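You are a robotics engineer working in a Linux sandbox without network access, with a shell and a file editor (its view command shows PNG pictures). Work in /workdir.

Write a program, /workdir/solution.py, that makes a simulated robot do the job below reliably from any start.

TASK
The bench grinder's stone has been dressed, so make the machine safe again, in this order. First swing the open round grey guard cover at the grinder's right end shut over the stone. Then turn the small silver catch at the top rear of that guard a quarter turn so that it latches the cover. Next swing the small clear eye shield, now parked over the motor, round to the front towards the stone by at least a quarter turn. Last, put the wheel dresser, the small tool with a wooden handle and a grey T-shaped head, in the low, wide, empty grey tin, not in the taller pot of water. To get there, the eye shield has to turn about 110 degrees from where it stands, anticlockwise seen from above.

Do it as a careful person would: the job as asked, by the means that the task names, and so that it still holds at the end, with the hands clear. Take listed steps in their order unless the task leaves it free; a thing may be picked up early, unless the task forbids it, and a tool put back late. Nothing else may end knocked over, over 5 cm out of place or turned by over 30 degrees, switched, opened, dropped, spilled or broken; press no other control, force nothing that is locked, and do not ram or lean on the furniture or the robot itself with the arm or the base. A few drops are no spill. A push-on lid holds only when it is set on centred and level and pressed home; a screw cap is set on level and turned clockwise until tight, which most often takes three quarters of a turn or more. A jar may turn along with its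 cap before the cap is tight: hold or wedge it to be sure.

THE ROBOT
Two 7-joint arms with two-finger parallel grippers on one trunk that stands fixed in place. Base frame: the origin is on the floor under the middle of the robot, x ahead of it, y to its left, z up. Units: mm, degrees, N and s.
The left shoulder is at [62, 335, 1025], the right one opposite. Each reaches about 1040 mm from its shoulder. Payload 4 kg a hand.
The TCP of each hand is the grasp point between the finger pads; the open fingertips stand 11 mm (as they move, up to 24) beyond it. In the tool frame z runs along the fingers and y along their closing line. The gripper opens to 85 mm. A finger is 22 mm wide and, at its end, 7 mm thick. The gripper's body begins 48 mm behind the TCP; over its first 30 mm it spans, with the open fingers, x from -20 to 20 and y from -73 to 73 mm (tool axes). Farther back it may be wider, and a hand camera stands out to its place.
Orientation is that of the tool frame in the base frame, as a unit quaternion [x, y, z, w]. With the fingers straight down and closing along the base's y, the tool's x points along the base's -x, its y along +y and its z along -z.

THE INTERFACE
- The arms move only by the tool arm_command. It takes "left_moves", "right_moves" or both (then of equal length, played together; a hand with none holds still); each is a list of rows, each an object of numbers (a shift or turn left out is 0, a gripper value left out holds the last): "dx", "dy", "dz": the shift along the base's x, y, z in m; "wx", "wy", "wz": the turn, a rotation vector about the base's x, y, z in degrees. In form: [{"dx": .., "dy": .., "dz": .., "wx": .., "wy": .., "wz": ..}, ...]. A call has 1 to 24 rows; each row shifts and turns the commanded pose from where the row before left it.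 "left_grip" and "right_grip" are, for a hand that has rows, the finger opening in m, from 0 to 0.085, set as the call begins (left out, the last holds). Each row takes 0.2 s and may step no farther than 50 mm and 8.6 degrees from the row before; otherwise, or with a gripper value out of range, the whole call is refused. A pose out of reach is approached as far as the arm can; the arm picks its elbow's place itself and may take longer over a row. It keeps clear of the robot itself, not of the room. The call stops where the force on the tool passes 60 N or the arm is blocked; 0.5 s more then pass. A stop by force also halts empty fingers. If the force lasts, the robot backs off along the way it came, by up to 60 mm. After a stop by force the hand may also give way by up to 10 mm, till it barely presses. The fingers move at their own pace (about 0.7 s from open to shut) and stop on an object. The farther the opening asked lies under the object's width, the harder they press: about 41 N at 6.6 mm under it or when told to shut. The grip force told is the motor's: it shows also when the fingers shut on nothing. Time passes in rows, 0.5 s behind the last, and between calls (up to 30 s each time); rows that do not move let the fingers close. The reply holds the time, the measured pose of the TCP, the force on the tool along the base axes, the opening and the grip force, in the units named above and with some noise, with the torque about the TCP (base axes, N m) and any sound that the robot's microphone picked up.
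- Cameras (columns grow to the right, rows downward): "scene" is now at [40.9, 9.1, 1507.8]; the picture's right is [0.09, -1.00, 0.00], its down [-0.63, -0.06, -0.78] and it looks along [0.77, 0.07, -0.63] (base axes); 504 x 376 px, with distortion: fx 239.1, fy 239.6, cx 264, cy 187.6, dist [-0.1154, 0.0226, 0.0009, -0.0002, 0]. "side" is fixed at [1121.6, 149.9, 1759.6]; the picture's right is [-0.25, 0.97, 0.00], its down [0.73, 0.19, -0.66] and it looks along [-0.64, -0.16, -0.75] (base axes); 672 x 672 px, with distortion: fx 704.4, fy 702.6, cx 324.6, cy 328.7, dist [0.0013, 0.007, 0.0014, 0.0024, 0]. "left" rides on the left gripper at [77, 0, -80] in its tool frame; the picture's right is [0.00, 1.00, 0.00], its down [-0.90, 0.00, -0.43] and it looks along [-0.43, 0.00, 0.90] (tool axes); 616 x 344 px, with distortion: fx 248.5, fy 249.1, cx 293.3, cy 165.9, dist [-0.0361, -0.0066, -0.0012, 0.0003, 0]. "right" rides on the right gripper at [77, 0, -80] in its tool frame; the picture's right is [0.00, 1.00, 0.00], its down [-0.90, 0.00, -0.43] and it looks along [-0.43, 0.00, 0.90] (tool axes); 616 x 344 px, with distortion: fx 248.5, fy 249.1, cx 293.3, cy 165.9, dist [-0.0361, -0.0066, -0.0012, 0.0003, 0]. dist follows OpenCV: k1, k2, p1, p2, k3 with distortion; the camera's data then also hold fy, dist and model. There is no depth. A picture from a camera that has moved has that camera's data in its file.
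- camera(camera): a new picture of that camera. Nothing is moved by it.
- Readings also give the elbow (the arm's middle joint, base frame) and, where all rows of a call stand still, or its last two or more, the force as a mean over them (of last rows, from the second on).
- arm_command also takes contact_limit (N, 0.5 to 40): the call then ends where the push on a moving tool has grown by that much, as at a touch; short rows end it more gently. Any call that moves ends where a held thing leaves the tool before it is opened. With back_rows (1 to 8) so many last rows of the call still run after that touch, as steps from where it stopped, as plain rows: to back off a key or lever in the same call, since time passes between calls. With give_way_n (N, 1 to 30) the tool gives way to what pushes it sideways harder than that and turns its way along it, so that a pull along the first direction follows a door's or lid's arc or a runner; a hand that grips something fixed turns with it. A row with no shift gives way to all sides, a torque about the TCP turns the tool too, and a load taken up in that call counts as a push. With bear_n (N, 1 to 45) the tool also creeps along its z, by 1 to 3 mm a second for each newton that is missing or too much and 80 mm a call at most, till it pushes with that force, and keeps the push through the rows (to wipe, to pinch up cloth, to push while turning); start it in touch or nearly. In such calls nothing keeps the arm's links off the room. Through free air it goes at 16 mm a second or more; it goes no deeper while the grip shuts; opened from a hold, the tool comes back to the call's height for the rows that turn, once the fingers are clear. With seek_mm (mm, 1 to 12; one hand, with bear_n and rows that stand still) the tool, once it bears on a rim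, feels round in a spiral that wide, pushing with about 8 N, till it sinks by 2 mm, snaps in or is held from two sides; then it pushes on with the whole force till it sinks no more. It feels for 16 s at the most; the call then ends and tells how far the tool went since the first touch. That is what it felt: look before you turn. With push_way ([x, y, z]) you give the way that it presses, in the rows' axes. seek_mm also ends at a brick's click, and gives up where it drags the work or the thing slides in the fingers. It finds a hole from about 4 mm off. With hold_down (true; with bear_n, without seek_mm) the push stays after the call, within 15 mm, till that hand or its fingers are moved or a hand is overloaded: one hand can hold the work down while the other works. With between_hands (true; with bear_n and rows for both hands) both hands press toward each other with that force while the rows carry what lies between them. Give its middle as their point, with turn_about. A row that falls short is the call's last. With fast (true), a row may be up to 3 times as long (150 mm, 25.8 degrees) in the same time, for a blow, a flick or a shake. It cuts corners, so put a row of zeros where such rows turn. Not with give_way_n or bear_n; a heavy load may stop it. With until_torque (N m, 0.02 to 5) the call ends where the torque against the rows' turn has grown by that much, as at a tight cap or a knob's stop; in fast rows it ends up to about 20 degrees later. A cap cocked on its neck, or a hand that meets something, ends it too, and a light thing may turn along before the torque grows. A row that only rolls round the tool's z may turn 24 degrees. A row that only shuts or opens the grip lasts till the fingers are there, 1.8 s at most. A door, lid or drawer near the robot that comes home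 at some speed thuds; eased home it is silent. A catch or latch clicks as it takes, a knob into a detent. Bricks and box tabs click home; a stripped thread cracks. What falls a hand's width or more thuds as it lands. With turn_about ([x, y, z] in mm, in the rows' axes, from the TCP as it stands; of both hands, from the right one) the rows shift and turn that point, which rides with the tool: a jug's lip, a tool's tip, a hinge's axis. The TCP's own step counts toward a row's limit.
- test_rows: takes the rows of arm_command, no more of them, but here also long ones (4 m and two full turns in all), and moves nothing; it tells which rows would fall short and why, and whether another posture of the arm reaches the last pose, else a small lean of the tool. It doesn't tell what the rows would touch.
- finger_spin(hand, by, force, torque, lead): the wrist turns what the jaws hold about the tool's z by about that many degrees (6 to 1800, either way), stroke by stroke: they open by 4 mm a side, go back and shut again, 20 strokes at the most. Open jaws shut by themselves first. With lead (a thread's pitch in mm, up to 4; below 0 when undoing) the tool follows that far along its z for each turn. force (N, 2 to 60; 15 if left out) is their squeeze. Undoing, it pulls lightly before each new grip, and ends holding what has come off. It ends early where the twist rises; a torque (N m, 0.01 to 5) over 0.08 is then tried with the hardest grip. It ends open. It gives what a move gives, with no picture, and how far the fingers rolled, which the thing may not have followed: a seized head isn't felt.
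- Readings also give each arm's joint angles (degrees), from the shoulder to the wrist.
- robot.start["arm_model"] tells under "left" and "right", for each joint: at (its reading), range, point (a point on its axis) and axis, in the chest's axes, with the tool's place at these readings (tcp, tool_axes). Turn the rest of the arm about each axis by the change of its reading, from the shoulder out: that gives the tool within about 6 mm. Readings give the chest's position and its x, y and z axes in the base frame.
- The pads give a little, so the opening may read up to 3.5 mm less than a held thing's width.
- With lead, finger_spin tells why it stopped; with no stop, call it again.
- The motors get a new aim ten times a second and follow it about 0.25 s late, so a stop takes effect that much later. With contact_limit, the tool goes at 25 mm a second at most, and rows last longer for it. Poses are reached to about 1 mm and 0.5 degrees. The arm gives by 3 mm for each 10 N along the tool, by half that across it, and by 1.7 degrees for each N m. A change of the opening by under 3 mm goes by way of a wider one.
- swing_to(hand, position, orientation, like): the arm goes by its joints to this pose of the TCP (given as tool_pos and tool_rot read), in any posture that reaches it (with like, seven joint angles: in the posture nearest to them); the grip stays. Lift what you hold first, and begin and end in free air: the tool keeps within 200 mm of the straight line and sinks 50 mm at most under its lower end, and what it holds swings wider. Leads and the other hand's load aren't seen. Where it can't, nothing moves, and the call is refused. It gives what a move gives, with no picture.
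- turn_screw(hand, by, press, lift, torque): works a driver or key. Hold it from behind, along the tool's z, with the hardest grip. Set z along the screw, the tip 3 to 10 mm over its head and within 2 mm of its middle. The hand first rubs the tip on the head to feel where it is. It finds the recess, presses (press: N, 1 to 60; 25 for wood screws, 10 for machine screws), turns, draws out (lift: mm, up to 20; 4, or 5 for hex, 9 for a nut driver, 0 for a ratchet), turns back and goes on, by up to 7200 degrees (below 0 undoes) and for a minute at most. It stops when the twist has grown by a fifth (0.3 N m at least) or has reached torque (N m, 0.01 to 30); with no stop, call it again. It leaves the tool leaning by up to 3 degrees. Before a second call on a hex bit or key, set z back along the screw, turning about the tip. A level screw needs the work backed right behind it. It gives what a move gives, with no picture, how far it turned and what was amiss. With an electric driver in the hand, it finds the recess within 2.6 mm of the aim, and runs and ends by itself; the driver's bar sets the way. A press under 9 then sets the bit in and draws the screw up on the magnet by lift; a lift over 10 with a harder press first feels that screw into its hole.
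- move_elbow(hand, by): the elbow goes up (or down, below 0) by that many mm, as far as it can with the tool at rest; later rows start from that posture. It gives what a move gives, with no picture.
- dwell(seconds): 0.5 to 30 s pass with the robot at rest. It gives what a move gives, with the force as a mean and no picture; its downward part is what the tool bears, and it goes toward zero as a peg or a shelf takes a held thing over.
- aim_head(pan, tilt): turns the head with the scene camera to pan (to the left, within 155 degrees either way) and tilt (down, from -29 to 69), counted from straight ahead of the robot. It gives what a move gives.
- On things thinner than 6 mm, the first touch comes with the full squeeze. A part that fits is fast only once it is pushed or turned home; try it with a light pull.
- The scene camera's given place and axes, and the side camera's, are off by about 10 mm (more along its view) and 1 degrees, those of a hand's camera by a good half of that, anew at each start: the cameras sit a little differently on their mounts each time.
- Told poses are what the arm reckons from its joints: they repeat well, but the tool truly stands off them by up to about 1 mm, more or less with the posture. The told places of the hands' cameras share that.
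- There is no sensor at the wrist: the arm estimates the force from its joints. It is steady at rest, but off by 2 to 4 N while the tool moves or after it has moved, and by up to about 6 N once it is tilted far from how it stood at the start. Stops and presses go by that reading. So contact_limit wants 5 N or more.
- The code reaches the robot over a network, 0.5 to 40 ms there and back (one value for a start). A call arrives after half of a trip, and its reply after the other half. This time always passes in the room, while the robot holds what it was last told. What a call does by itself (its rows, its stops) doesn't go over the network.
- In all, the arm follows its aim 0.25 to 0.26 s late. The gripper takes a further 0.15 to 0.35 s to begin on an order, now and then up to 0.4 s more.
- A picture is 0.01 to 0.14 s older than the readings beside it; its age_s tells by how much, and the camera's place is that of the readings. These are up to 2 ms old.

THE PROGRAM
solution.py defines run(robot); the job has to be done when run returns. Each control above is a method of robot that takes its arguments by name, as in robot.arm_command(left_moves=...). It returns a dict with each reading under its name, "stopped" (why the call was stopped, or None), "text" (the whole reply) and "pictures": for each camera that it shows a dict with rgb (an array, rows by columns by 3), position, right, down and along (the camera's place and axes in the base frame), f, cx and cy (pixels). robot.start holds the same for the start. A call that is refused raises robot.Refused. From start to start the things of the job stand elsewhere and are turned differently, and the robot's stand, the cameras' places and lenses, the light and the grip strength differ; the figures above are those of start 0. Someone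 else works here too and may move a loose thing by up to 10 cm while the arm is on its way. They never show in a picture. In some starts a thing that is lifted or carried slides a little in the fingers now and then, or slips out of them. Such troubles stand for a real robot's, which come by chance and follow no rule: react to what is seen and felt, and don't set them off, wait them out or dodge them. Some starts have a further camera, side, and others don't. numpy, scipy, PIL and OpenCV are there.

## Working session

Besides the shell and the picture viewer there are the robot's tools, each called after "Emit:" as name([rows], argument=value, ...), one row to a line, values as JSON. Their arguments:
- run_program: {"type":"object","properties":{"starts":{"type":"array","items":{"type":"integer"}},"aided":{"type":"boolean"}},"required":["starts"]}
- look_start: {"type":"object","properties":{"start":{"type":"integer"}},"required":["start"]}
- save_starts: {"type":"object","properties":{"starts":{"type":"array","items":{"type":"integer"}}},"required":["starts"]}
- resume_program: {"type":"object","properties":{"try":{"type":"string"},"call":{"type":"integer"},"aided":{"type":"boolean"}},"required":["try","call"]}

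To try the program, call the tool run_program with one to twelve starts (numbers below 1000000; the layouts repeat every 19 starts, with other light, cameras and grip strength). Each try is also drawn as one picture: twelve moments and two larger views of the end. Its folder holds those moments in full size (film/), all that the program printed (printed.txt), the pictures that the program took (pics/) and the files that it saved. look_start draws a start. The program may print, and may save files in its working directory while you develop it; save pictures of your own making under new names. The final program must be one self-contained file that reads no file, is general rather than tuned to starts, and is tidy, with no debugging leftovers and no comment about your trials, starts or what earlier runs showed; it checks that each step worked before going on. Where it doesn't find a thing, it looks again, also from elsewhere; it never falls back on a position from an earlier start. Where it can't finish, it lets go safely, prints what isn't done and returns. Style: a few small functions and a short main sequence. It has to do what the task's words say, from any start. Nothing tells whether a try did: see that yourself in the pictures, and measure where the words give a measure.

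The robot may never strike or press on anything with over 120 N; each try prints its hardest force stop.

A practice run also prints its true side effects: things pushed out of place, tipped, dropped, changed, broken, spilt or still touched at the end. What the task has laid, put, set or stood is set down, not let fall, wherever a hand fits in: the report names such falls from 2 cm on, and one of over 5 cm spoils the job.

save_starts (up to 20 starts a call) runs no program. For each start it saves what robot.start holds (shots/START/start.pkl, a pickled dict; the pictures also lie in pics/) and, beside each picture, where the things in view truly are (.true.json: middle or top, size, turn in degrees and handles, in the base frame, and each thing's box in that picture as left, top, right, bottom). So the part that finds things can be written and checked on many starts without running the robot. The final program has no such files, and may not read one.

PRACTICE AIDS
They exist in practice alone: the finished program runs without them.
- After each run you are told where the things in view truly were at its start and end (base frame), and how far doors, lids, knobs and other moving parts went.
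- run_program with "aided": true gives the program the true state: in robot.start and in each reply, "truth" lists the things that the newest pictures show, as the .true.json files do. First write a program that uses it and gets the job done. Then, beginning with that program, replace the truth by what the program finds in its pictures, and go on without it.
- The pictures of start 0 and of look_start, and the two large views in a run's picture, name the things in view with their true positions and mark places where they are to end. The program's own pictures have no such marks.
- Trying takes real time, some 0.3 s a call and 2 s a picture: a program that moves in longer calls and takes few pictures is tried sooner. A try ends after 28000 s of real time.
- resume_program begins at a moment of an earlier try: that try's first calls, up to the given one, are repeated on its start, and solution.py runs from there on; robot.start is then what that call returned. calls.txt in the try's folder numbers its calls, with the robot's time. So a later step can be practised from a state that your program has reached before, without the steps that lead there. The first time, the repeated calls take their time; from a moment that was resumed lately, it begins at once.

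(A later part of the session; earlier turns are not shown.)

Emit:
run_program(starts=[210,211,212,213,214,215,216,217,218,219], aided=false)

```text
start 210: the program ran to its end; ended at 216 s after 131 calls; force stops 0; side effects: none; picture: runs/019_start210/film.png
truly, at the start (base frame, mm): stone cover middle [660.0, 32.0, 975.0], turned to 85.0 degrees (shut 0.0, open 85.0); stone cover catch middle [633.0, 114.0, 1054.0], turned to 90.0 degrees (shut 0.0, open 90.0); eye shield middle [563.0, 214.0, 1087.0], turned to 0.0 degrees (shut 0.0, open 125.0); wheel dresser middle [630.0, -329.0, 869.0], turned 124.0 degrees; drain tin middle [923.0, 4.0, 891.0], turned -90.0 degrees; tool rest middle [479.0, 161.0, 966.0], slid to 0.0 (shut 0.0, open 16.0); tool rest wing nut middle [492.0, 184.0, 942.0], turned to 0.0 degrees (shut 0.0, open 180.0); grinding wheel middle [569.0, 147.0, 975.0], turned to 0.0 degrees (shut 0.0, open 360.0); grinder switch middle [506.0, 272.0, 897.0], turned to -13.0 degrees (shut -13.0, open 13.0); wire wheel middle [569.0, 394.0, 975.0], turned to 0.0 degrees (shut 0.0, open 360.0); wire wheel cover catch middle [624.0, 433.0, 1052.0], turned to 0.0 degrees (shut 0.0, open 90.0); wire wheel cover middle [578.0, 430.0, 978.0], turned to 0.0 degrees (shut 0.0, open 85.0)
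truly, at the end (base frame, mm): stone cover middle [575.0, 117.0, 975.0], turned to -0.0 degrees (shut 0.0, open 85.0); stone cover catch middle [624.0, 114.0, 1052.0], turned to -0.0 degrees (shut 0.0, open 90.0); eye shield middle [525.0, 179.0, 1087.0], turned to 111.3 degrees (shut 0.0, open 125.0); wheel dresser middle [937.0, 13.0, 908.0], turned -151.0 degrees; drain tin middle [923.0, 4.0, 891.0], turned -90.0 degrees; quench pot middle [835.0, -130.0, 910.0], turned -90.0 degrees; plaited rope middle [832.0, 134.0, 949.0]; right bit case catch middle [801.0, 170.0, 983.0], turned to -0.0 degrees (shut 0.0, open 70.0); jack pump lever middle [1028.0, -91.0, 919.0], turned to -0.0 degrees (shut -8.0, open 40.0); bit case lid middle [831.0, 213.0, 991.0], turned to -0.0 degrees (shut 0.0, open 110.0); jack ram middle [1066.0, -110.0, 951.0], slid to -0.0 (shut 0.0, open 70.0); pliers handle middle [825.0, 229.0, 1004.0], turned to 0.0 degrees (shut 0.0, open 30.0); pair of pliers middle [841.0, 235.0, 1006.0], turned -68.0 degrees; sanding sleeve middle [963.0, 164.0, 971.0], turned -70.0 degrees; left bit case catch middle [794.0, 222.0, 983.0], turned to -0.0 degrees (shut 0.0, open 70.0); bit case middle [829.0, 213.0, 973.0], turned -82.0 degrees
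truly, parts that move: stone cover turns from 0 (shut) to 85 (open) degrees: 85 at the start, -0 to 85 on the way, -0 at the end; stone cover catch turns from 0 (shut) to 90 (open) degrees: 90 at the start, -0 to 90 on the way, -0 at the end; eye shield turns from 0 (shut) to 125 (open) degrees: 0 at the start, 0 to 111.3 on the way, 111.3 at the end; tool rest slides from 0 (shut) to 16 (open) mm: 0 at the start, 0 to 0 on the way, 0 at the end; tool rest wing nut turns from 0 (shut) to 180 (open) degrees: 0 at the start, 0 to 0 on the way, 0 at the end; grinding wheel turns from 0 (shut) to 360 (open) degrees: 0 at the start, 0 to 0 on the way, 0 at the end; grinder switch turns from -13 (shut) to 13 (open) degrees: -13 at the start, -13 to -13 on the way, -13 at the end; wire wheel turns from 0 (shut) to 360 (open) degrees: 0 at the start, 0 to 0 on the way, 0 at the end
Trying again: the dresser has not come up with the fingers.

start 211: the program ran to its end; ended at 182 s after 102 calls; force stops 0; side effects: none; picture: runs/019_start211/film.png
truly, at the start (base frame, mm): stone cover middle [711.0, 282.0, 975.0], turned to 85.0 degrees (shut 0.0, open 85.0); stone cover catch middle [683.0, 364.0, 1054.0], turned to 90.0 degrees (shut 0.0, open 90.0); eye shield middle [613.0, 464.0, 1087.0], turned to 0.0 degrees (shut 0.0, open 125.0); wheel dresser middle [615.0, 16.0, 869.0], turned 179.0 degrees; drain tin middle [941.0, 254.0, 891.0], turned 1.0 degrees; tool rest middle [529.0, 411.0, 966.0], slid to 0.0 (shut 0.0, open 16.0); tool rest wing nut middle [542.0, 434.0, 942.0], turned to 0.0 degrees (shut 0.0, open 180.0); grinding wheel middle [619.0, 397.0, 975.0], turned to 0.0 degrees (shut 0.0, open 360.0); grinder switch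 middle [556.0, 522.0, 897.0], turned to -13.0 degrees (shut -13.0, open 13.0); wire wheel middle [620.0, 644.0, 975.0], turned to 0.0 degrees (shut 0.0, open 360.0); wire wheel cover middle [628.0, 680.0, 978.0], turned to 0.0 degrees (shut 0.0, open 85.0); wire wheel cover catch middle [674.0, 683.0, 1052.0], turned to 0.0 degrees (shut 0.0, open 90.0)
truly, at the end (base frame, mm): stone cover middle [625.0, 367.0, 975.0], turned to -0.0 degrees (shut 0.0, open 85.0); stone cover catch middle [674.0, 364.0, 1052.0], turned to -0.0 degrees (shut 0.0, open 90.0); eye shield middle [576.0, 429.0, 1087.0], turned to 111.3 degrees (shut 0.0, open 125.0); wheel dresser middle [955.0, 247.0, 907.0], turned 163.0 degrees; drain tin middle [942.0, 253.0, 891.0], turned 2.0 degrees; right bit case catch middle [851.0, 420.0, 983.0], turned to -0.0 degrees (shut 0.0, open 70.0); plaited rope middle [882.0, 384.0, 949.0]; bit case lid middle [881.0, 463.0, 991.0], turned to -0.0 degrees (shut 0.0, open 110.0); pliers handle middle [875.0, 479.0, 1004.0], turned to 0.0 degrees (shut 0.0, open 30.0); plaited rope middle [771.0, 458.0, 971.0]; left bit case catch middle [844.0, 472.0, 983.0], turned to -0.0 degrees (shut 0.0, open 70.0); pair of pliers middle [891.0, 485.0, 1006.0], turned -68.0 degrees; quench pot middle [885.0, 120.0, 910.0], turned -90.0 degrees; plaited rope middle [800.0, 485.0, 986.0]; grinding wheel middle [619.0, 397.0, 975.0], turned to 0.0 degrees (shut 0.0, open 360.0); bit case middle [879.0, 463.0, 973.0], turned -82.0 degrees
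truly, parts that move: stone cover turns from 0 (shut) to 85 (open) degrees: 85 at the start, -0 to 85 on the way, -0 at the end; stone cover catch turns from 0 (shut) to 90 (open) degrees: 90 at the start, -0 to 90 on the way, -0 at the end; eye shield turns from 0 (shut) to 125 (open) degrees: 0 at the start, 0 to 111.3 on the way, 111.3 at the end; tool rest slides from 0 (shut) to 16 (open) mm: 0 at the start, 0 to 0 on the way, 0 at the end; tool rest wing nut turns from 0 (shut) to 180 (open) degrees: 0 at the start, 0 to 0 on the way, 0 at the end; grinding wheel turns from 0 (shut) to 360 (open) degrees: 0 at the start, 0 to 0 on the way, 0 at the end; grinder switch turns from -13 (shut) to 13 (open) degrees: -13 at the start, -13 to -13 on the way, -13 at the end; wire wheel turns from 0 (shut) to 360 (open) degrees: 0 at the start, 0 to 0 on the way, 0 at the end

start 212: the program ran to its end; ended at 186 s after 107 calls; force stops 0; side effects: none; picture: runs/019_start212/film.png
truly, at the start (base frame, mm): stone cover middle [660.0, 32.0, 975.0], turned to 85.0 degrees (shut 0.0, open 85.0); stone cover catch middle [633.0, 114.0, 1054.0], turned to 90.0 degrees (shut 0.0, open 90.0); eye shield middle [563.0, 214.0, 1087.0], turned to 0.0 degrees (shut 0.0, open 125.0); wheel dresser middle [585.0, -330.0, 869.0], turned 11.0 degrees; drain tin middle [923.0, 4.0, 891.0], turned -90.0 degrees; tool rest middle [479.0, 161.0, 966.0], slid to 0.0 (shut 0.0, open 16.0); grinding wheel middle [569.0, 147.0, 975.0], turned to 0.0 degrees (shut 0.0, open 360.0); grinder switch middle [506.0, 272.0, 897.0], turned to -13.0 degrees (shut -13.0, open 13.0); wire wheel middle [569.0, 394.0, 975.0], turned to 0.0 degrees (shut 0.0, open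 360.0); wire wheel cover catch middle [624.0, 433.0, 1052.0], turned to 0.0 degrees (shut 0.0, open 90.0); wire wheel cover middle [578.0, 430.0, 978.0], turned to 0.0 degrees (shut 0.0, open 85.0)
truly, at the end (base frame, mm): stone cover middle [575.0, 117.0, 975.0], turned to -0.0 degrees (shut 0.0, open 85.0); stone cover catch middle [624.0, 114.0, 1052.0], turned to -0.0 degrees (shut 0.0, open 90.0); eye shield middle [525.0, 180.0, 1087.0], turned to 109.6 degrees (shut 0.0, open 125.0); wheel dresser middle [936.0, 14.0, 908.0], turned -150.0 degrees; drain tin middle [923.0, 4.0, 891.0], turned -90.0 degrees; quench pot middle [835.0, -130.0, 910.0], turned -90.0 degrees; right bit case catch middle [801.0, 170.0, 983.0], turned to -0.0 degrees (shut 0.0, open 70.0); plaited rope middle [832.0, 134.0, 949.0]; bit case lid middle [831.0, 213.0, 991.0], turned to -0.0 degrees (shut 0.0, open 110.0); jack pump lever middle [1028.0, -91.0, 919.0], turned to -0.0 degrees (shut -8.0, open 40.0); jack ram middle [1066.0, -110.0, 951.0], slid to -0.0 (shut 0.0, open 70.0); pliers handle middle [825.0, 229.0, 1004.0], turned to 0.0 degrees (shut 0.0, open 30.0); pair of pliers middle [841.0, 235.0, 1006.0], turned -68.0 degrees; sanding sleeve middle [963.0, 164.0, 971.0], turned -70.0 degrees; left bit case catch middle [794.0, 222.0, 983.0], turned to -0.0 degrees (shut 0.0, open 70.0); bit case middle [829.0, 213.0, 973.0], turned -82.0 degrees
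truly, parts that move: stone cover turns from 0 (shut) to 85 (open) degrees: 85 at the start, -0 to 85 on the way, -0 at the end; stone cover catch turns from 0 (shut) to 90 (open) degrees: 90 at the start, -0 to 90 on the way, -0 at the end; eye shield turns from 0 (shut) to 125 (open) degrees: 0 at the start, 0 to 109.6 on the way, 109.6 at the end; tool rest slides from 0 (shut) to 16 (open) mm: 0 at the start, 0 to 0 on the way, 0 at the end; grinding wheel turns from 0 (shut) to 360 (open) degrees: 0 at the start, 0 to 0 on the way, 0 at the end; grinder switch turns from -13 (shut) to 13 (open) degrees: -13 at the start, -13 to -13 on the way, -13 at the end; wire wheel turns from 0 (shut) to 360 (open) degrees: 0 at the start, 0 to 0 on the way, 0 at the end; wire wheel cover catch turns from 0 (shut) to 90 (open) degrees: 0 at the start, 0 to 0 on the way, 0 at the end

start 213: the program ran to its end; ended at 225 s after 127 calls; force stops 0; side effects: none; picture: runs/019_start213/film.png
truly, at the start (base frame, mm): stone cover middle [660.0, 132.0, 975.0], turned to 85.0 degrees (shut 0.0, open 85.0); stone cover catch middle [633.0, 214.0, 1054.0], turned to 90.0 degrees (shut 0.0, open 90.0); eye shield middle [563.0, 314.0, 1087.0], turned to 0.0 degrees (shut 0.0, open 125.0); wheel dresser middle [621.0, -215.0, 869.0], turned 63.0 degrees; drain tin middle [881.0, 116.0, 891.0], turned -97.0 degrees; tool rest middle [479.0, 261.0, 966.0], slid to 0.0 (shut 0.0, open 16.0); tool rest wing nut middle [492.0, 284.0, 942.0], turned to 0.0 degrees (shut 0.0, open 180.0); grinding wheel middle [569.0, 247.0, 975.0], turned to 0.0 degrees (shut 0.0, open 360.0); grinder switch middle [506.0, 372.0, 897.0], turned to -13.0 degrees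 (shut -13.0, open 13.0); wire wheel middle [570.0, 494.0, 975.0], turned to 0.0 degrees (shut 0.0, open 360.0); wire wheel cover catch middle [624.0, 533.0, 1052.0], turned to 0.0 degrees (shut 0.0, open 90.0); wire wheel cover middle [578.0, 530.0, 978.0], turned to 0.0 degrees (shut 0.0, open 85.0)
truly, at the end (base frame, mm): stone cover middle [575.0, 217.0, 975.0], turned to -0.0 degrees (shut 0.0, open 85.0); stone cover catch middle [624.0, 214.0, 1052.0], turned to -0.0 degrees (shut 0.0, open 90.0); eye shield middle [525.0, 279.0, 1087.0], turned to 111.3 degrees (shut 0.0, open 125.0); wheel dresser middle [895.0, 123.0, 908.0], turned -151.0 degrees; drain tin middle [881.0, 116.0, 891.0], turned -97.0 degrees; quench pot middle [835.0, -30.0, 910.0], turned -90.0 degrees; right bit case catch middle [801.0, 270.0, 983.0], turned to -0.0 degrees (shut 0.0, open 70.0); plaited rope middle [832.0, 234.0, 949.0]; wire wheel cover catch middle [624.0, 533.0, 1052.0], turned to 0.0 degrees (shut 0.0, open 90.0); wire wheel cover middle [578.0, 530.0, 978.0], turned to 0.0 degrees (shut 0.0, open 85.0); wire wheel middle [570.0, 494.0, 975.0], turned to 0.0 degrees (shut 0.0, open 360.0); bit case lid middle [831.0, 313.0, 991.0], turned to -0.0 degrees (shut 0.0, open 110.0); pliers handle middle [825.0, 329.0, 1004.0], turned to 0.0 degrees (shut 0.0, open 30.0); pair of pliers middle [841.0, 335.0, 1006.0], turned -68.0 degrees; left bit case catch middle [794.0, 322.0, 983.0], turned to -0.0 degrees (shut 0.0, open 70.0); plaited rope middle [721.0, 308.0, 971.0]
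truly, parts that move: stone cover turns from 0 (shut) to 85 (open) degrees: 85 at the start, -0 to 85 on the way, -0 at the end; stone cover catch turns from 0 (shut) to 90 (open) degrees: 90 at the start, -0 to 90 on the way, -0 at the end; eye shield turns from 0 (shut) to 125 (open) degrees: 0 at the start, 0 to 111.3 on the way, 111.3 at the end; tool rest slides from 0 (shut) to 16 (open) mm: 0 at the start, 0 to 0 on the way, 0 at the end; tool rest wing nut turns from 0 (shut) to 180 (open) degrees: 0 at the start, 0 to 0 on the way, 0 at the end; grinding wheel turns from 0 (shut) to 360 (open) degrees: 0 at the start, 0 to 0 on the way, 0 at the end; grinder switch turns from -13 (shut) to 13 (open) degrees: -13 at the start, -13 to -13 on the way, -13 at the end; wire wheel turns from 0 (shut) to 360 (open) degrees: 0 at the start, 0 to 0 on the way, 0 at the end
Trying again: the dresser is not where it was seen.

start 214: the program ran to its end; ended at 174 s after 101 calls; force stops 0; side effects: none; picture: runs/019_start214/film.png
truly, at the start (base frame, mm): stone cover middle [610.0, 83.0, 975.0], turned to 85.0 degrees (shut 0.0, open 85.0); stone cover catch middle [583.0, 164.0, 1054.0], turned to 90.0 degrees (shut 0.0, open 90.0); eye shield middle [513.0, 264.0, 1087.0], turned to 0.0 degrees (shut 0.0, open 125.0); wheel dresser middle [622.0, -320.0, 869.0], turned -95.0 degrees; drain tin middle [873.0, 55.0, 891.0], turned -90.0 degrees; tool rest middle [429.0, 211.0, 966.0], slid to 0.0 (shut 0.0, open 16.0); grinding wheel middle [519.0, 197.0, 975.0], turned to 0.0 degrees (shut 0.0, open 360.0); grinder switch middle [456.0, 322.0, 897.0], turned to -13.0 degrees (shut -13.0, open 13.0); wire wheel middle [519.0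, 444.0, 975.0], turned to 0.0 degrees (shut 0.0, open 360.0); wire wheel cover catch middle [574.0, 483.0, 1052.0], turned to 0.0 degrees (shut 0.0, open 90.0); wire wheel cover middle [528.0, 480.0, 978.0], turned to 0.0 degrees (shut 0.0, open 85.0); plaited rope middle [671.0, 258.0, 971.0]; plaited rope middle [676.0, 304.0, 982.0]
truly, at the end (base frame, mm): stone cover middle [525.0, 167.0, 975.0], turned to -0.0 degrees (shut 0.0, open 85.0); stone cover catch middle [574.0, 164.0, 1052.0], turned to -0.0 degrees (shut 0.0, open 90.0); eye shield middle [476.0, 228.0, 1087.0], turned to 112.7 degrees (shut 0.0, open 125.0); wheel dresser middle [888.0, 61.0, 907.0], turned -150.0 degrees; drain tin middle [875.0, 56.0, 891.0], turned -90.0 degrees; quench pot middle [785.0, -80.0, 910.0], turned -90.0 degrees; wire wheel cover catch middle [574.0, 483.0, 1052.0], turned to 0.0 degrees (shut 0.0, open 90.0); plaited rope middle [782.0, 184.0, 949.0]; right bit case catch middle [751.0, 220.0, 983.0], turned to -0.0 degrees (shut 0.0, open 70.0); wire wheel cover middle [528.0, 480.0, 978.0], turned to 0.0 degrees (shut 0.0, open 85.0); wire wheel middle [519.0, 444.0, 975.0], turned to 0.0 degrees (shut 0.0, open 360.0); jack pump lever middle [978.0, -41.0, 919.0], turned to -0.0 degrees (shut -8.0, open 40.0); jack ram middle [1016.0, -60.0, 951.0], slid to -0.0 (shut 0.0, open 70.0); bit case lid middle [781.0, 263.0, 991.0], turned to -0.0 degrees (shut 0.0, open 110.0); pliers handle middle [775.0, 279.0, 1004.0], turned to 0.0 degrees (shut 0.0, open 30.0); pair of pliers middle [791.0, 285.0, 1006.0], turned -68.0 degrees
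truly, parts that move: stone cover turns from 0 (shut) to 85 (open) degrees: 85 at the start, -0 to 85 on the way, -0 at the end; stone cover catch turns from 0 (shut) to 90 (open) degrees: 90 at the start, -0 to 90 on the way, -0 at the end; eye shield turns from 0 (shut) to 125 (open) degrees: 0 at the start, 0 to 112.7 on the way, 112.7 at the end; tool rest slides from 0 (shut) to 16 (open) mm: 0 at the start, 0 to 0 on the way, 0 at the end; grinding wheel turns from 0 (shut) to 360 (open) degrees: 0 at the start, 0 to 0 on the way, 0 at the end; grinder switch turns from -13 (shut) to 13 (open) degrees: -13 at the start, -13 to -13 on the way, -13 at the end; wire wheel turns from 0 (shut) to 360 (open) degrees: 0 at the start, 0 to 0 on the way, 0 at the end; wire wheel cover catch turns from 0 (shut) to 90 (open) degrees: 0 at the start, 0 to 0 on the way, 0 at the end

start 215: the program ran to its end; ended at 179 s after 102 calls; force stops 0; side effects: none; picture: runs/019_start215/film.png
truly, at the start (base frame, mm): stone cover middle [711.0, 182.0, 975.0], turned to 85.0 degrees (shut 0.0, open 85.0); stone cover catch middle [683.0, 264.0, 1054.0], turned to 90.0 degrees (shut 0.0, open 90.0); eye shield middle [613.0, 364.0, 1087.0], turned to 0.0 degrees (shut 0.0, open 125.0); wheel dresser middle [672.0, 4.0, 869.0], turned 27.0 degrees; drain tin middle [942.0, 167.0, 891.0], turned 105.0 degrees; tool rest middle [529.0, 311.0, 966.0], slid to 0.0 (shut 0.0, open 16.0); tool rest wing nut middle [542.0, 334.0, 942.0], turned to 0.0 degrees (shut 0.0, open 180.0); grinding wheel middle [619.0, 297.0, 975.0], turned to 0.0 degrees (shut 0.0, open 360.0)
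truly, at the end (base frame, mm): stone cover middle [625.0, 267.0, 975.0], turned to -0.0 degrees (shut 0.0, open 85.0); stone cover catch middle [674.0, 264.0, 1052.0], turned to -0.0 degrees (shut 0.0, open 90.0); eye shield middle [576.0, 329.0, 1087.0], turned to 111.8 degrees (shut 0.0, open 125.0); wheel dresser middle [956.0, 158.0, 908.0], turned 150.0 degrees; drain tin middle [943.0, 166.0, 891.0], turned 106.0 degrees; right bit case catch middle [851.0, 320.0, 983.0], turned to -0.0 degrees (shut 0.0, open 70.0); plaited rope middle [882.0, 284.0, 949.0]; bit case lid middle [881.0, 363.0, 991.0], turned to -0.0 degrees (shut 0.0, open 110.0); pliers handle middle [875.0, 379.0, 1004.0], turned to 0.0 degrees (shut 0.0, open 30.0); plaited rope middle [771.0, 358.0, 971.0]; left bit case catch middle [844.0, 372.0, 983.0], turned to -0.0 degrees (shut 0.0, open 70.0); pair of pliers middle [891.0, 385.0, 1006.0], turned -68.0 degrees; plaited rope middle [800.0, 385.0, 986.0]; bit case middle [879.0, 363.0, 973.0], turned -82.0 degrees; grinding wheel middle [619.0, 297.0, 975.0], turned to 0.0 degrees (shut 0.0, open 360.0); plaited rope middle [776.0, 404.0, 982.0]
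truly, parts that move: stone cover turns from 0 (shut) to 85 (open) degrees: 85 at the start, -0 to 85 on the way, -0 at the end; stone cover catch turns from 0 (shut) to 90 (open) degrees: 90 at the start, -0 to 90 on the way, -0 at the end; eye shield turns from 0 (shut) to 125 (open) degrees: 0 at the start, 0 to 111.8 on the way, 111.8 at the end; tool rest slides from 0 (shut) to 16 (open) mm: 0 at the start, 0 to 0 on the way, 0 at the end; tool rest wing nut turns from 0 (shut) to 180 (open) degrees: 0 at the start, 0 to 0 on the way, 0 at the end; grinding wheel turns from 0 (shut) to 360 (open) degrees: 0 at the start, 0 to 0 on the way, 0 at the end; wire wheel turns from 0 (shut) to 360 (open) degrees: 0 at the start, 0 to 0 on the way, 0 at the end; wire wheel cover turns from 0 (shut) to 85 (open) degrees: 0 at the start, 0 to 0 on the way, 0 at the end

start 216: the program ran to its end; ended at 227 s after 133 calls; force stops 0; side effects: none; picture: runs/019_start216/film.png
truly, at the start (base frame, mm): stone cover middle [490.0, -373.0, 975.0], turned to 85.0 degrees (shut 0.0, open 85.0); stone cover catch middle [528.0, -296.0, 1054.0], turned to 90.0 degrees (shut 0.0, open 90.0); eye shield middle [549.0, -176.0, 1087.0], turned to 0.0 degrees (shut 0.0, open 125.0); wheel dresser middle [206.0, -534.0, 869.0], turned -114.0 degrees; drain tin middle [704.0, -582.0, 891.0], turned -40.0 degrees; tool rest middle [453.0, -155.0, 966.0], slid to 0.0 (shut 0.0, open 16.0); tool rest wing nut middle [478.0, -147.0, 942.0], turned to 0.0 degrees (shut 0.0, open 180.0); grinding wheel middle [507.0, -228.0, 975.0], turned to 0.0 degrees (shut 0.0, open 360.0); grinder switch middle [550.0, -94.0, 897.0], turned to -13.0 degrees (shut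 -13.0, open 13.0); wire wheel middle [681.0, -53.0, 975.0], turned to 0.0 degrees (shut 0.0, open 360.0); quench pot middle [499.0, -612.0, 910.0], turned -135.0 degrees; wire wheel cover catch middle [747.0, -64.0, 1052.0], turned to 0.0 degrees (shut 0.0, open 90.0); plaited rope middle [657.0, -292.0, 971.0]; right bit case catch middle [687.0, -375.0, 983.0], turned to -0.0 degrees (shut 0.0, open 70.0); wire wheel cover middle [713.0, -34.0, 978.0], turned to 0.0 degrees (shut 0.0, open 85.0); plaited rope middle [683.0, -423.0, 949.0]
truly, at the end (base frame, mm): stone cover middle [489.0, -253.0, 975.0], turned to -0.0 degrees (shut 0.0, open 85.0); stone cover catch middle [522.0, -289.0, 1052.0], turned to -0.0 degrees (shut 0.0, open 90.0); eye shield middle [498.0, -174.0, 1087.0], turned to 111.1 degrees (shut 0.0, open 125.0); wheel dresser middle [719.0, -585.0, 907.0], turned 165.0 degrees; drain tin middle [704.0, -582.0, 891.0], turned -40.0 degrees; plaited rope middle [683.0, -423.0, 949.0]; lawn feed carton middle [809.0, -658.0, 982.0], turned -147.0 degrees; right bit case catch middle [687.0, -375.0, 983.0], turned to -0.0 degrees (shut 0.0, open 70.0); sanding sleeve middle [797.0, -494.0, 971.0], turned -115.0 degrees; jack ram middle [676.0, -761.0, 951.0], slid to -0.0 (shut 0.0, open 70.0); jack pump lever middle [662.0, -721.0, 919.0], turned to -0.0 degrees (shut -8.0, open 40.0); quench pot middle [499.0, -612.0, 910.0], turned -135.0 degrees; bit case lid middle [738.0, -366.0, 991.0], turned to -0.0 degrees (shut 0.0, open 110.0); pair of pliers middle [761.0, -358.0, 1006.0], turned -113.0 degrees; pliers handle middle [745.0, -351.0, 1004.0], turned to 0.0 degrees (shut 0.0, open 30.0); bit case middle [737.0, -365.0, 973.0], turned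 -127.0 degrees
truly, parts that move: stone cover turns from 0 (shut) to 85 (open) degrees: 85 at the start, -0 to 85 on the way, -0 at the end; stone cover catch turns from 0 (shut) to 90 (open) degrees: 90 at the start, -0 to 90 on the way, -0 at the end; eye shield turns from 0 (shut) to 125 (open) degrees: 0 at the start, 0 to 111.1 on the way, 111.1 at the end; tool rest slides from 0 (shut) to 16 (open) mm: 0 at the start, 0 to 0 on the way, 0 at the end; tool rest wing nut turns from 0 (shut) to 180 (open) degrees: 0 at the start, 0 to 0 on the way, 0 at the end; grinding wheel turns from 0 (shut) to 360 (open) degrees: 0 at the start, 0 to 0 on the way, 0 at the end; grinder switch turns from -13 (shut) to 13 (open) degrees: -13 at the start, -13 to -13 on the way, -13 at the end; wire wheel turns from 0 (shut) to 360 (open) degrees: 0 at the start, 0 to 0 on the way, 0 at the end
Trying again: the dresser has slipped out of the fingers.

start 217: the program ran to its end; ended at 171 s after 101 calls; force stops 0; side effects: none; picture: runs/019_start217/film.png
truly, at the start (base frame, mm): stone cover middle [610.0, 82.0, 975.0], turned to 85.0 degrees (shut 0.0, open 85.0); stone cover catch middle [583.0, 164.0, 1054.0], turned to 90.0 degrees (shut 0.0, open 90.0); eye shield middle [513.0, 264.0, 1087.0], turned to 0.0 degrees (shut 0.0, open 125.0); wheel dresser middle [518.0, -221.0, 869.0], turned -160.0 degrees; drain tin middle [873.0, 54.0, 891.0], turned -90.0 degrees; tool rest middle [429.0, 211.0, 966.0], slid to 0.0 (shut 0.0, open 16.0); grinding wheel middle [519.0, 197.0, 975.0], turned to 0.0 degrees (shut 0.0, open 360.0); grinder switch middle [456.0, 322.0, 897.0], turned to -13.0 degrees (shut -13.0, open 13.0);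 wire wheel middle [519.0, 444.0, 975.0], turned to 0.0 degrees (shut 0.0, open 360.0); wire wheel cover catch middle [574.0, 483.0, 1052.0], turned to 0.0 degrees (shut 0.0, open 90.0); wire wheel cover middle [528.0, 480.0, 978.0], turned to 0.0 degrees (shut 0.0, open 85.0); plaited rope middle [671.0, 258.0, 971.0]; plaited rope middle [676.0, 304.0, 982.0]
truly, at the end (base frame, mm): stone cover middle [525.0, 167.0, 975.0], turned to -0.0 degrees (shut 0.0, open 85.0); stone cover catch middle [574.0, 164.0, 1052.0], turned to -0.0 degrees (shut 0.0, open 90.0); eye shield middle [476.0, 228.0, 1087.0], turned to 113.0 degrees (shut 0.0, open 125.0); wheel dresser middle [884.0, 62.0, 907.0], turned -151.0 degrees; drain tin middle [873.0, 54.0, 891.0], turned -90.0 degrees; quench pot middle [785.0, -80.0, 910.0], turned -90.0 degrees; wire wheel cover catch middle [574.0, 483.0, 1052.0], turned to 0.0 degrees (shut 0.0, open 90.0); wire wheel cover middle [528.0, 480.0, 978.0], turned to 0.0 degrees (shut 0.0, open 85.0); plaited rope middle [782.0, 184.0, 949.0]; right bit case catch middle [751.0, 220.0, 983.0], turned to -0.0 degrees (shut 0.0, open 70.0); wire wheel middle [519.0, 444.0, 975.0], turned to 0.0 degrees (shut 0.0, open 360.0); jack pump lever middle [978.0, -41.0, 919.0], turned to -0.0 degrees (shut -8.0, open 40.0); jack ram middle [1016.0, -60.0, 951.0], slid to -0.0 (shut 0.0, open 70.0); bit case lid middle [781.0, 263.0, 991.0], turned to -0.0 degrees (shut 0.0, open 110.0); pliers handle middle [775.0, 279.0, 1004.0], turned to 0.0 degrees (shut 0.0, open 30.0); pair of pliers middle [791.0, 285.0, 1006.0], turned -68.0 degrees
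truly, parts that move: stone cover turns from 0 (shut) to 85 (open) degrees: 85 at the start, -0 to 85 on the way, -0 at the end; stone cover catch turns from 0 (shut) to 90 (open) degrees: 90 at the start, -0 to 90 on the way, -0 at the end; eye shield turns from 0 (shut) to 125 (open) degrees: 0 at the start, 0 to 113 on the way, 113 at the end; tool rest slides from 0 (shut) to 16 (open) mm: 0 at the start, 0 to 0 on the way, 0 at the end; grinding wheel turns from 0 (shut) to 360 (open) degrees: 0 at the start, 0 to 0 on the way, 0 at the end; grinder switch turns from -13 (shut) to 13 (open) degrees: -13 at the start, -13 to -13 on the way, -13 at the end; wire wheel turns from 0 (shut) to 360 (open) degrees: 0 at the start, 0 to 0 on the way, 0 at the end; wire wheel cover catch turns from 0 (shut) to 90 (open) degrees: 0 at the start, 0 to 0 on the way, 0 at the end

start 218: the program ran to its end; ended at 174 s after 102 calls; force stops 0; side effects: none; picture: runs/019_start218/film.png
truly, at the start (base frame, mm): stone cover middle [661.0, 232.0, 975.0], turned to 85.0 degrees (shut 0.0, open 85.0); stone cover catch middle [633.0, 314.0, 1054.0], turned to 90.0 degrees (shut 0.0, open 90.0); eye shield middle [563.0, 414.0, 1087.0], turned to 0.0 degrees (shut 0.0, open 125.0); wheel dresser middle [544.0, 63.0, 869.0], turned 103.0 degrees; drain tin middle [923.0, 204.0, 891.0], turned -90.0 degrees; tool rest middle [479.0, 361.0, 966.0], slid to 0.0 (shut 0.0, open 16.0); grinding wheel middle [569.0, 347.0, 975.0], turned to 0.0 degrees (shut 0.0, open 360.0)
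truly, at the end (base frame, mm): stone cover middle [575.0, 317.0, 975.0], turned to -0.0 degrees (shut 0.0, open 85.0); stone cover catch middle [624.0, 314.0, 1052.0], turned to -0.0 degrees (shut 0.0, open 90.0); eye shield middle [526.0, 378.0, 1087.0], turned to 113.2 degrees (shut 0.0, open 125.0); wheel dresser middle [939.0, 192.0, 908.0], turned 149.0 degrees; drain tin middle [925.0, 203.0, 891.0], turned -90.0 degrees; right bit case catch middle [801.0, 370.0, 983.0], turned to -0.0 degrees (shut 0.0, open 70.0); plaited rope middle [832.0, 334.0, 949.0]; bit case lid middle [831.0, 413.0, 991.0], turned to -0.0 degrees (shut 0.0, open 110.0); pliers handle middle [825.0, 429.0, 1004.0], turned to 0.0 degrees (shut 0.0, open 30.0); pair of pliers middle [841.0, 435.0, 1006.0], turned -68.0 degrees; left bit case catch middle [794.0, 422.0, 983.0], turned to -0.0 degrees (shut 0.0, open 70.0); plaited rope middle [721.0, 408.0, 971.0]; quench pot middle [835.0, 70.0, 910.0], turned -90.0 degrees; bit case middle [829.0, 413.0, 973.0], turned -82.0 degrees; plaited rope middle [750.0, 435.0, 986.0]; sanding sleeve middle [963.0, 364.0, 971.0], turned -70.0 degrees
truly, parts that move: stone cover turns from 0 (shut) to 85 (open) degrees: 85 at the start, -0 to 85 on the way, -0 at the end; stone cover catch turns from 0 (shut) to 90 (open) degrees: 90 at the start, -0 to 90 on the way, -0 at the end; eye shield turns from 0 (shut) to 125 (open) degrees: 0 at the start, 0 to 113.2 on the way, 113.2 at the end; tool rest slides from 0 (shut) to 16 (open) mm: 0 at the start, 0 to 0 on the way, 0 at the end; grinding wheel turns from 0 (shut) to 360 (open) degrees: 0 at the start, 0 to 0 on the way, 0 at the end; wire wheel turns from 0 (shut) to 360 (open) degrees: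 0 at the start, 0 to 0 on the way, 0 at the end; wire wheel cover catch turns from 0 (shut) to 90 (open) degrees: 0 at the start, 0 to 0 on the way, 0 at the end; wire wheel cover turns from 0 (shut) to 85 (open) degrees: 0 at the start, 0 to 0 on the way, 0 at the end

start 219: the program ran to its end; ended at 181 s after 102 calls; force stops 0; side effects: none; picture: runs/019_start219/film.png
truly, at the start (base frame, mm): stone cover middle [561.0, 332.0, 975.0], turned to 85.0 degrees (shut 0.0, open 85.0); stone cover catch middle [533.0, 414.0, 1054.0], turned to 90.0 degrees (shut 0.0, open 90.0); eye shield middle [463.0, 514.0, 1087.0], turned to 0.0 degrees (shut 0.0, open 125.0); wheel dresser middle [500.0, 134.0, 869.0], turned -114.0 degrees; drain tin middle [823.0, 304.0, 891.0], turned -90.0 degrees; tool rest middle [379.0, 461.0, 966.0], slid to 0.0 (shut 0.0, open 16.0); grinding wheel middle [469.0, 447.0, 975.0], turned to 0.0 degrees (shut 0.0, open 360.0); grinder switch middle [406.0, 572.0, 897.0], turned to -13.0 degrees (shut -13.0, open 13.0)
truly, at the end (base frame, mm): stone cover middle [475.0, 417.0, 975.0], turned to -0.0 degrees (shut 0.0, open 85.0); stone cover catch middle [524.0, 414.0, 1052.0], turned to -0.0 degrees (shut 0.0, open 90.0); eye shield middle [425.0, 479.0, 1087.0], turned to 110.7 degrees (shut 0.0, open 125.0); wheel dresser middle [837.0, 313.0, 908.0], turned -150.0 degrees; drain tin middle [823.0, 305.0, 891.0], turned -90.0 degrees; right bit case catch middle [701.0, 470.0, 983.0], turned to -0.0 degrees (shut 0.0, open 70.0); plaited rope middle [732.0, 434.0, 949.0]; bit case lid middle [731.0, 513.0, 991.0], turned to -0.0 degrees (shut 0.0, open 110.0); quench pot middle [735.0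, 170.0, 910.0], turned -90.0 degrees; pliers handle middle [725.0, 529.0, 1004.0], turned to 0.0 degrees (shut 0.0, open 30.0); pair of pliers middle [741.0, 535.0, 1006.0], turned -68.0 degrees; sanding sleeve middle [863.0, 464.0, 971.0], turned -70.0 degrees; left bit case catch middle [694.0, 522.0, 983.0], turned to -0.0 degrees (shut 0.0, open 70.0); bit case middle [729.0, 513.0, 973.0], turned -82.0 degrees; plaited rope middle [621.0, 508.0, 971.0]; plaited rope middle [650.0, 535.0, 986.0]
truly, parts that move: stone cover turns from 0 (shut) to 85 (open) degrees: 85 at the start, -0 to 85 on the way, -0 at the end; stone cover catch turns from 0 (shut) to 90 (open) degrees: 90 at the start, -0 to 90 on the way, -0 at the end; eye shield turns from 0 (shut) to 125 (open) degrees: 0 at the start, 0 to 110.7 on the way, 110.7 at the end; tool rest slides from 0 (shut) to 16 (open) mm: 0 at the start, 0 to 0 on the way, 0 at the end; grinding wheel turns from 0 (shut) to 360 (open) degrees: 0 at the start, 0 to 0 on the way, 0 at the end; grinder switch turns from -13 (shut) to 13 (open) degrees: -13 at the start, -13 to -13 on the way, -13 at the end; wire wheel cover catch turns from 0 (shut) to 90 (open) degrees: 0 at the start, 0 to 0 on the way, 0 at the end; wire wheel turns from 0 (shut) to 360 (open) degrees: 0 at the start, 0 to 0 on the way, 0 at the end
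```

```bash
cd /workdir; sed -n 70,112p runs/019_start210/calls.txt | cut -c1-220; ls runs/019_start210/pics runs/018_start207/pics runs/018_start205/pics runs/019_start213/pics runs/018_start206/pics runs/019_start216/pics | grep -v json | tr '\n' ' '; cmp solution.py runs/019_start219/solution.py && echo same
```

```text
70 124.5 s camera
71 129.8 s arm_command
72 135.2 s swing_to
73 135.3 s test_rows
74 136.0 s arm_command
75 137.9 s arm_command
76 137.9 s camera
77 139.3 s arm_command
78 140.2 s arm_command
79 140.2 s camera
80 141.8 s arm_command
81 143.2 s arm_command
82 144.3 s arm_command
83 144.3 s camera
84 145.3 s arm_command
85 146.8 s arm_command
86 151.3 s swing_to
87 151.3 s test_rows
88 153.0 s arm_command
89 153.9 s arm_command
90 154.0 s camera
91 155.7 s arm_command
92 155.7 s camera
93 164.6 s arm_command
94 169.3 s swing_to
95 169.3 s test_rows
96 170.1 s arm_command
97 171.0 s arm_command
98 171.0 s camera
99 172.2 s arm_command
100 172.2 s camera
101 176.2 s arm_command
102 181.7 s swing_to
103 181.7 s test_rows
104 182.4 s arm_command
105 184.2 s arm_command
106 184.2 s camera
107 185.6 s arm_command
108 186.5 s arm_command
109 186.5 s camera
110 188.1 s arm_command
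111 189.4 s arm_command
112 190.6 s arm_command
runs/018_start205/pics: 000_left.png 000_right.png 000_scene.png 000_side.png 007_right.png 011_right.png 016_right.png 022_right.png 028_right.png 066_right.png 073_right.png 075_right.png 082_right.png 085_right.png 092_right.png 095_right.png 102_right.png 104_right.png 111_right.png 113_right.png 120_right.png 123_right.png 128_right.png 135_right.png 144_right.png 146_right.png  runs/018_start206/pics: 000_left.png 000_right.png 000_scene.png 000_side.png 007_right.png 011_right.png 016_right.png 022_right.png 028_right.png 067_right.png 074_right.png 076_right.png 084_right.png 086_right.png 093_right.png 097_right.png 104_right.png 106_right.png 113_right.png 116_right.png 123_right.png 126_right.png 130_right.png 145_right.png 147_right.png 154_right.png 156_right.png 163_right.png 166_right.png 171_right.png 182_right.png 184_right.png 191_right.png 193_right.png 200_right.png 203_right.png 207_right.png 214_right.png 222_right.png 224_right.png  runs/018_start207/pics: 000_left.png 000_right.png 000_scene.png 000_side.png 007_right.png 011_right.png 016_right.png 022_right.png 028_right.png 068_left.png 077_right.png 079_right.png 086_right.png 089_right.png 096_right.png 099_right.png 104_right.png 115_right.png 117_right.png 124_right.png 126_right.png 133_right.png 136_right.png 143_right.png 150_right.png 152_right.png 159_right.png 161_right.png 168_right.png 171_right.png 175_right.png 182_right.png 191_right.png 193_right.png  runs/019_start210/pics: 000_left.png 000_right.png 000_scene.png 000_side.png 007_right.png 011_right.png 016_right.png 022_right.png 028_right.png 068_left.png 077_right.png 079_right.png 086_right.png 089_right.png 096_right.png 099_right.png 104_right.png 112_right.png 114_right.png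 121_right.png 123_right.png 130_right.png 134_right.png 138_right.png 145_right.png 154_right.png 156_right.png  runs/019_start213/pics: 000_left.png 000_right.png 000_scene.png 000_side.png 007_right.png 011_right.png 016_right.png 022_right.png 028_right.png 068_left.png 077_right.png 079_right.png 086_right.png 088_right.png 096_right.png 099_right.png 107_right.png 109_right.png 116_right.png 118_right.png 126_right.png 129_right.png 133_right.png 141_right.png 150_right.png 152_right.png  runs/019_start216/pics: 000_left.png 000_right.png 000_scene.png 000_side.png 007_right.png 012_right.png 017_right.png 023_right.png 029_right.png 069_right.png 076_right.png 078_right.png 086_right.png 088_right.png 095_right.png 098_right.png 103_right.png 114_right.png 116_right.png 123_right.png 125_right.png 132_right.png 136_right.png 140_right.png 147_right.png 155_right.png 157_right.png same
```

```bash
cd /workdir; cat > /tmp/m.py <<'E'
import cv2, numpy as np
rows = [("019_start210", [89, 99, 104, 123]), ("018_start207", [126, 136, 143, 161]), ("019_start213", [88, 96, 99, 118]), ("018_start205", [85, 92, 95, 113]), ("018_start206", [86, 93, 97, 116]), ("019_start216", [88, 98, 103, 125])]
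out=[]
for r, ns in rows:
    ims=[]
    for n in ns:
        im=cv2.resize(cv2.imread(f"runs/{r}/pics/{n:03d}_right.png"), None, fx=.75, fy=.75, interpolation=cv2.INTER_AREA)
        cv2.putText(im, f"{r[-3:]} #{n}", (4,16), 0, .55, (0,255,255), 2)
        ims.append(im)
    out.append(np.hstack(ims))
cv2.imwrite("/tmp/retries_final.png", np.vstack(out))
E
python /tmp/m.py
```

```text
(no output)
```

View /tmp/retries_final.png

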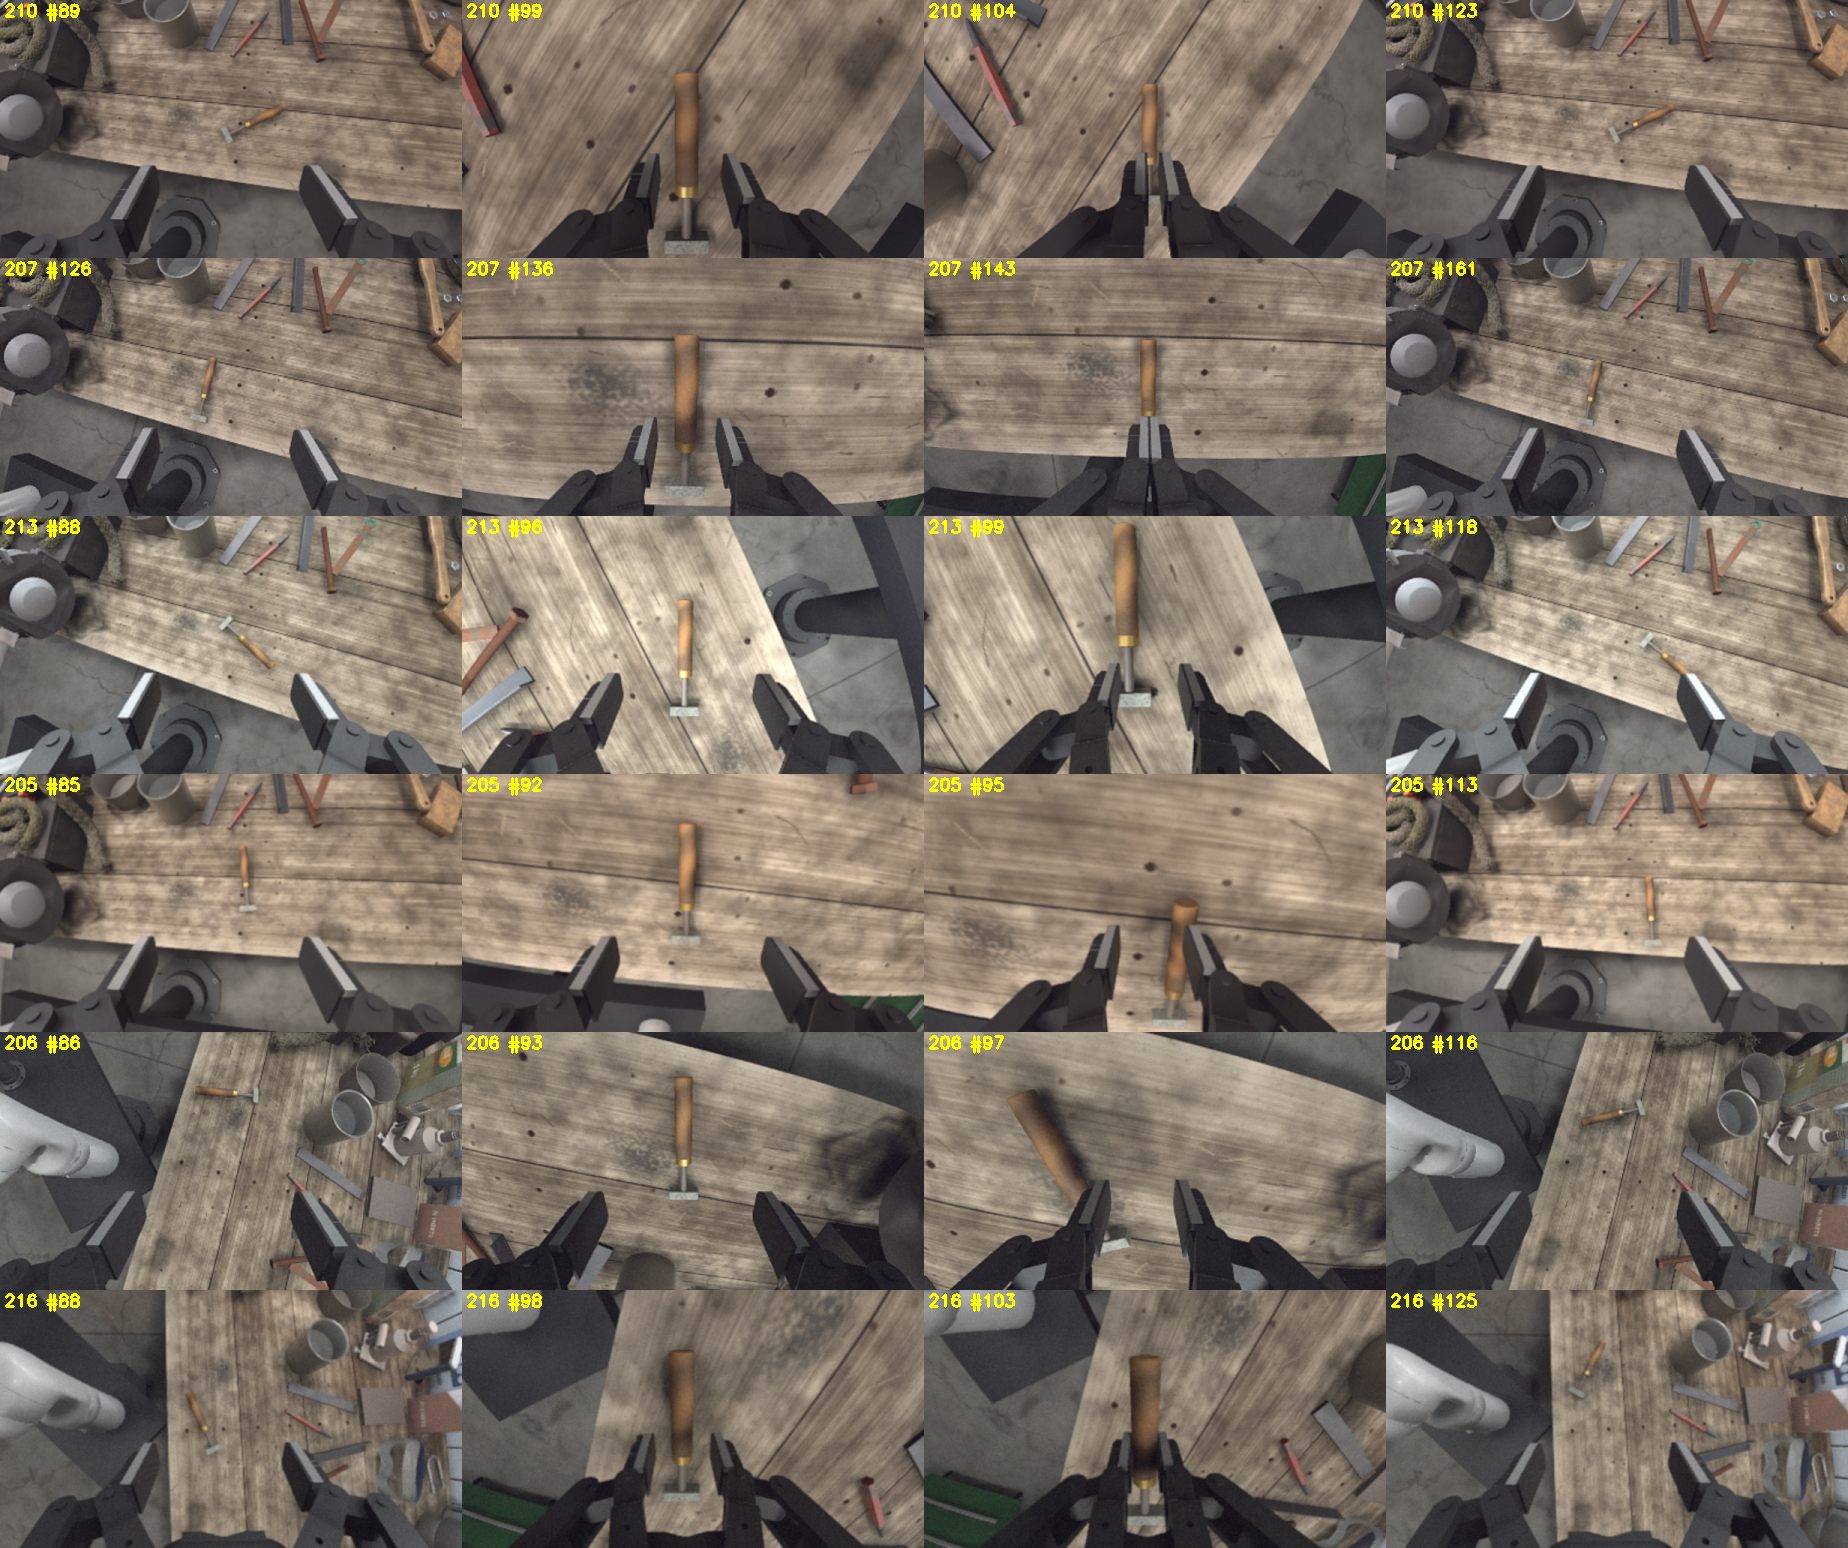

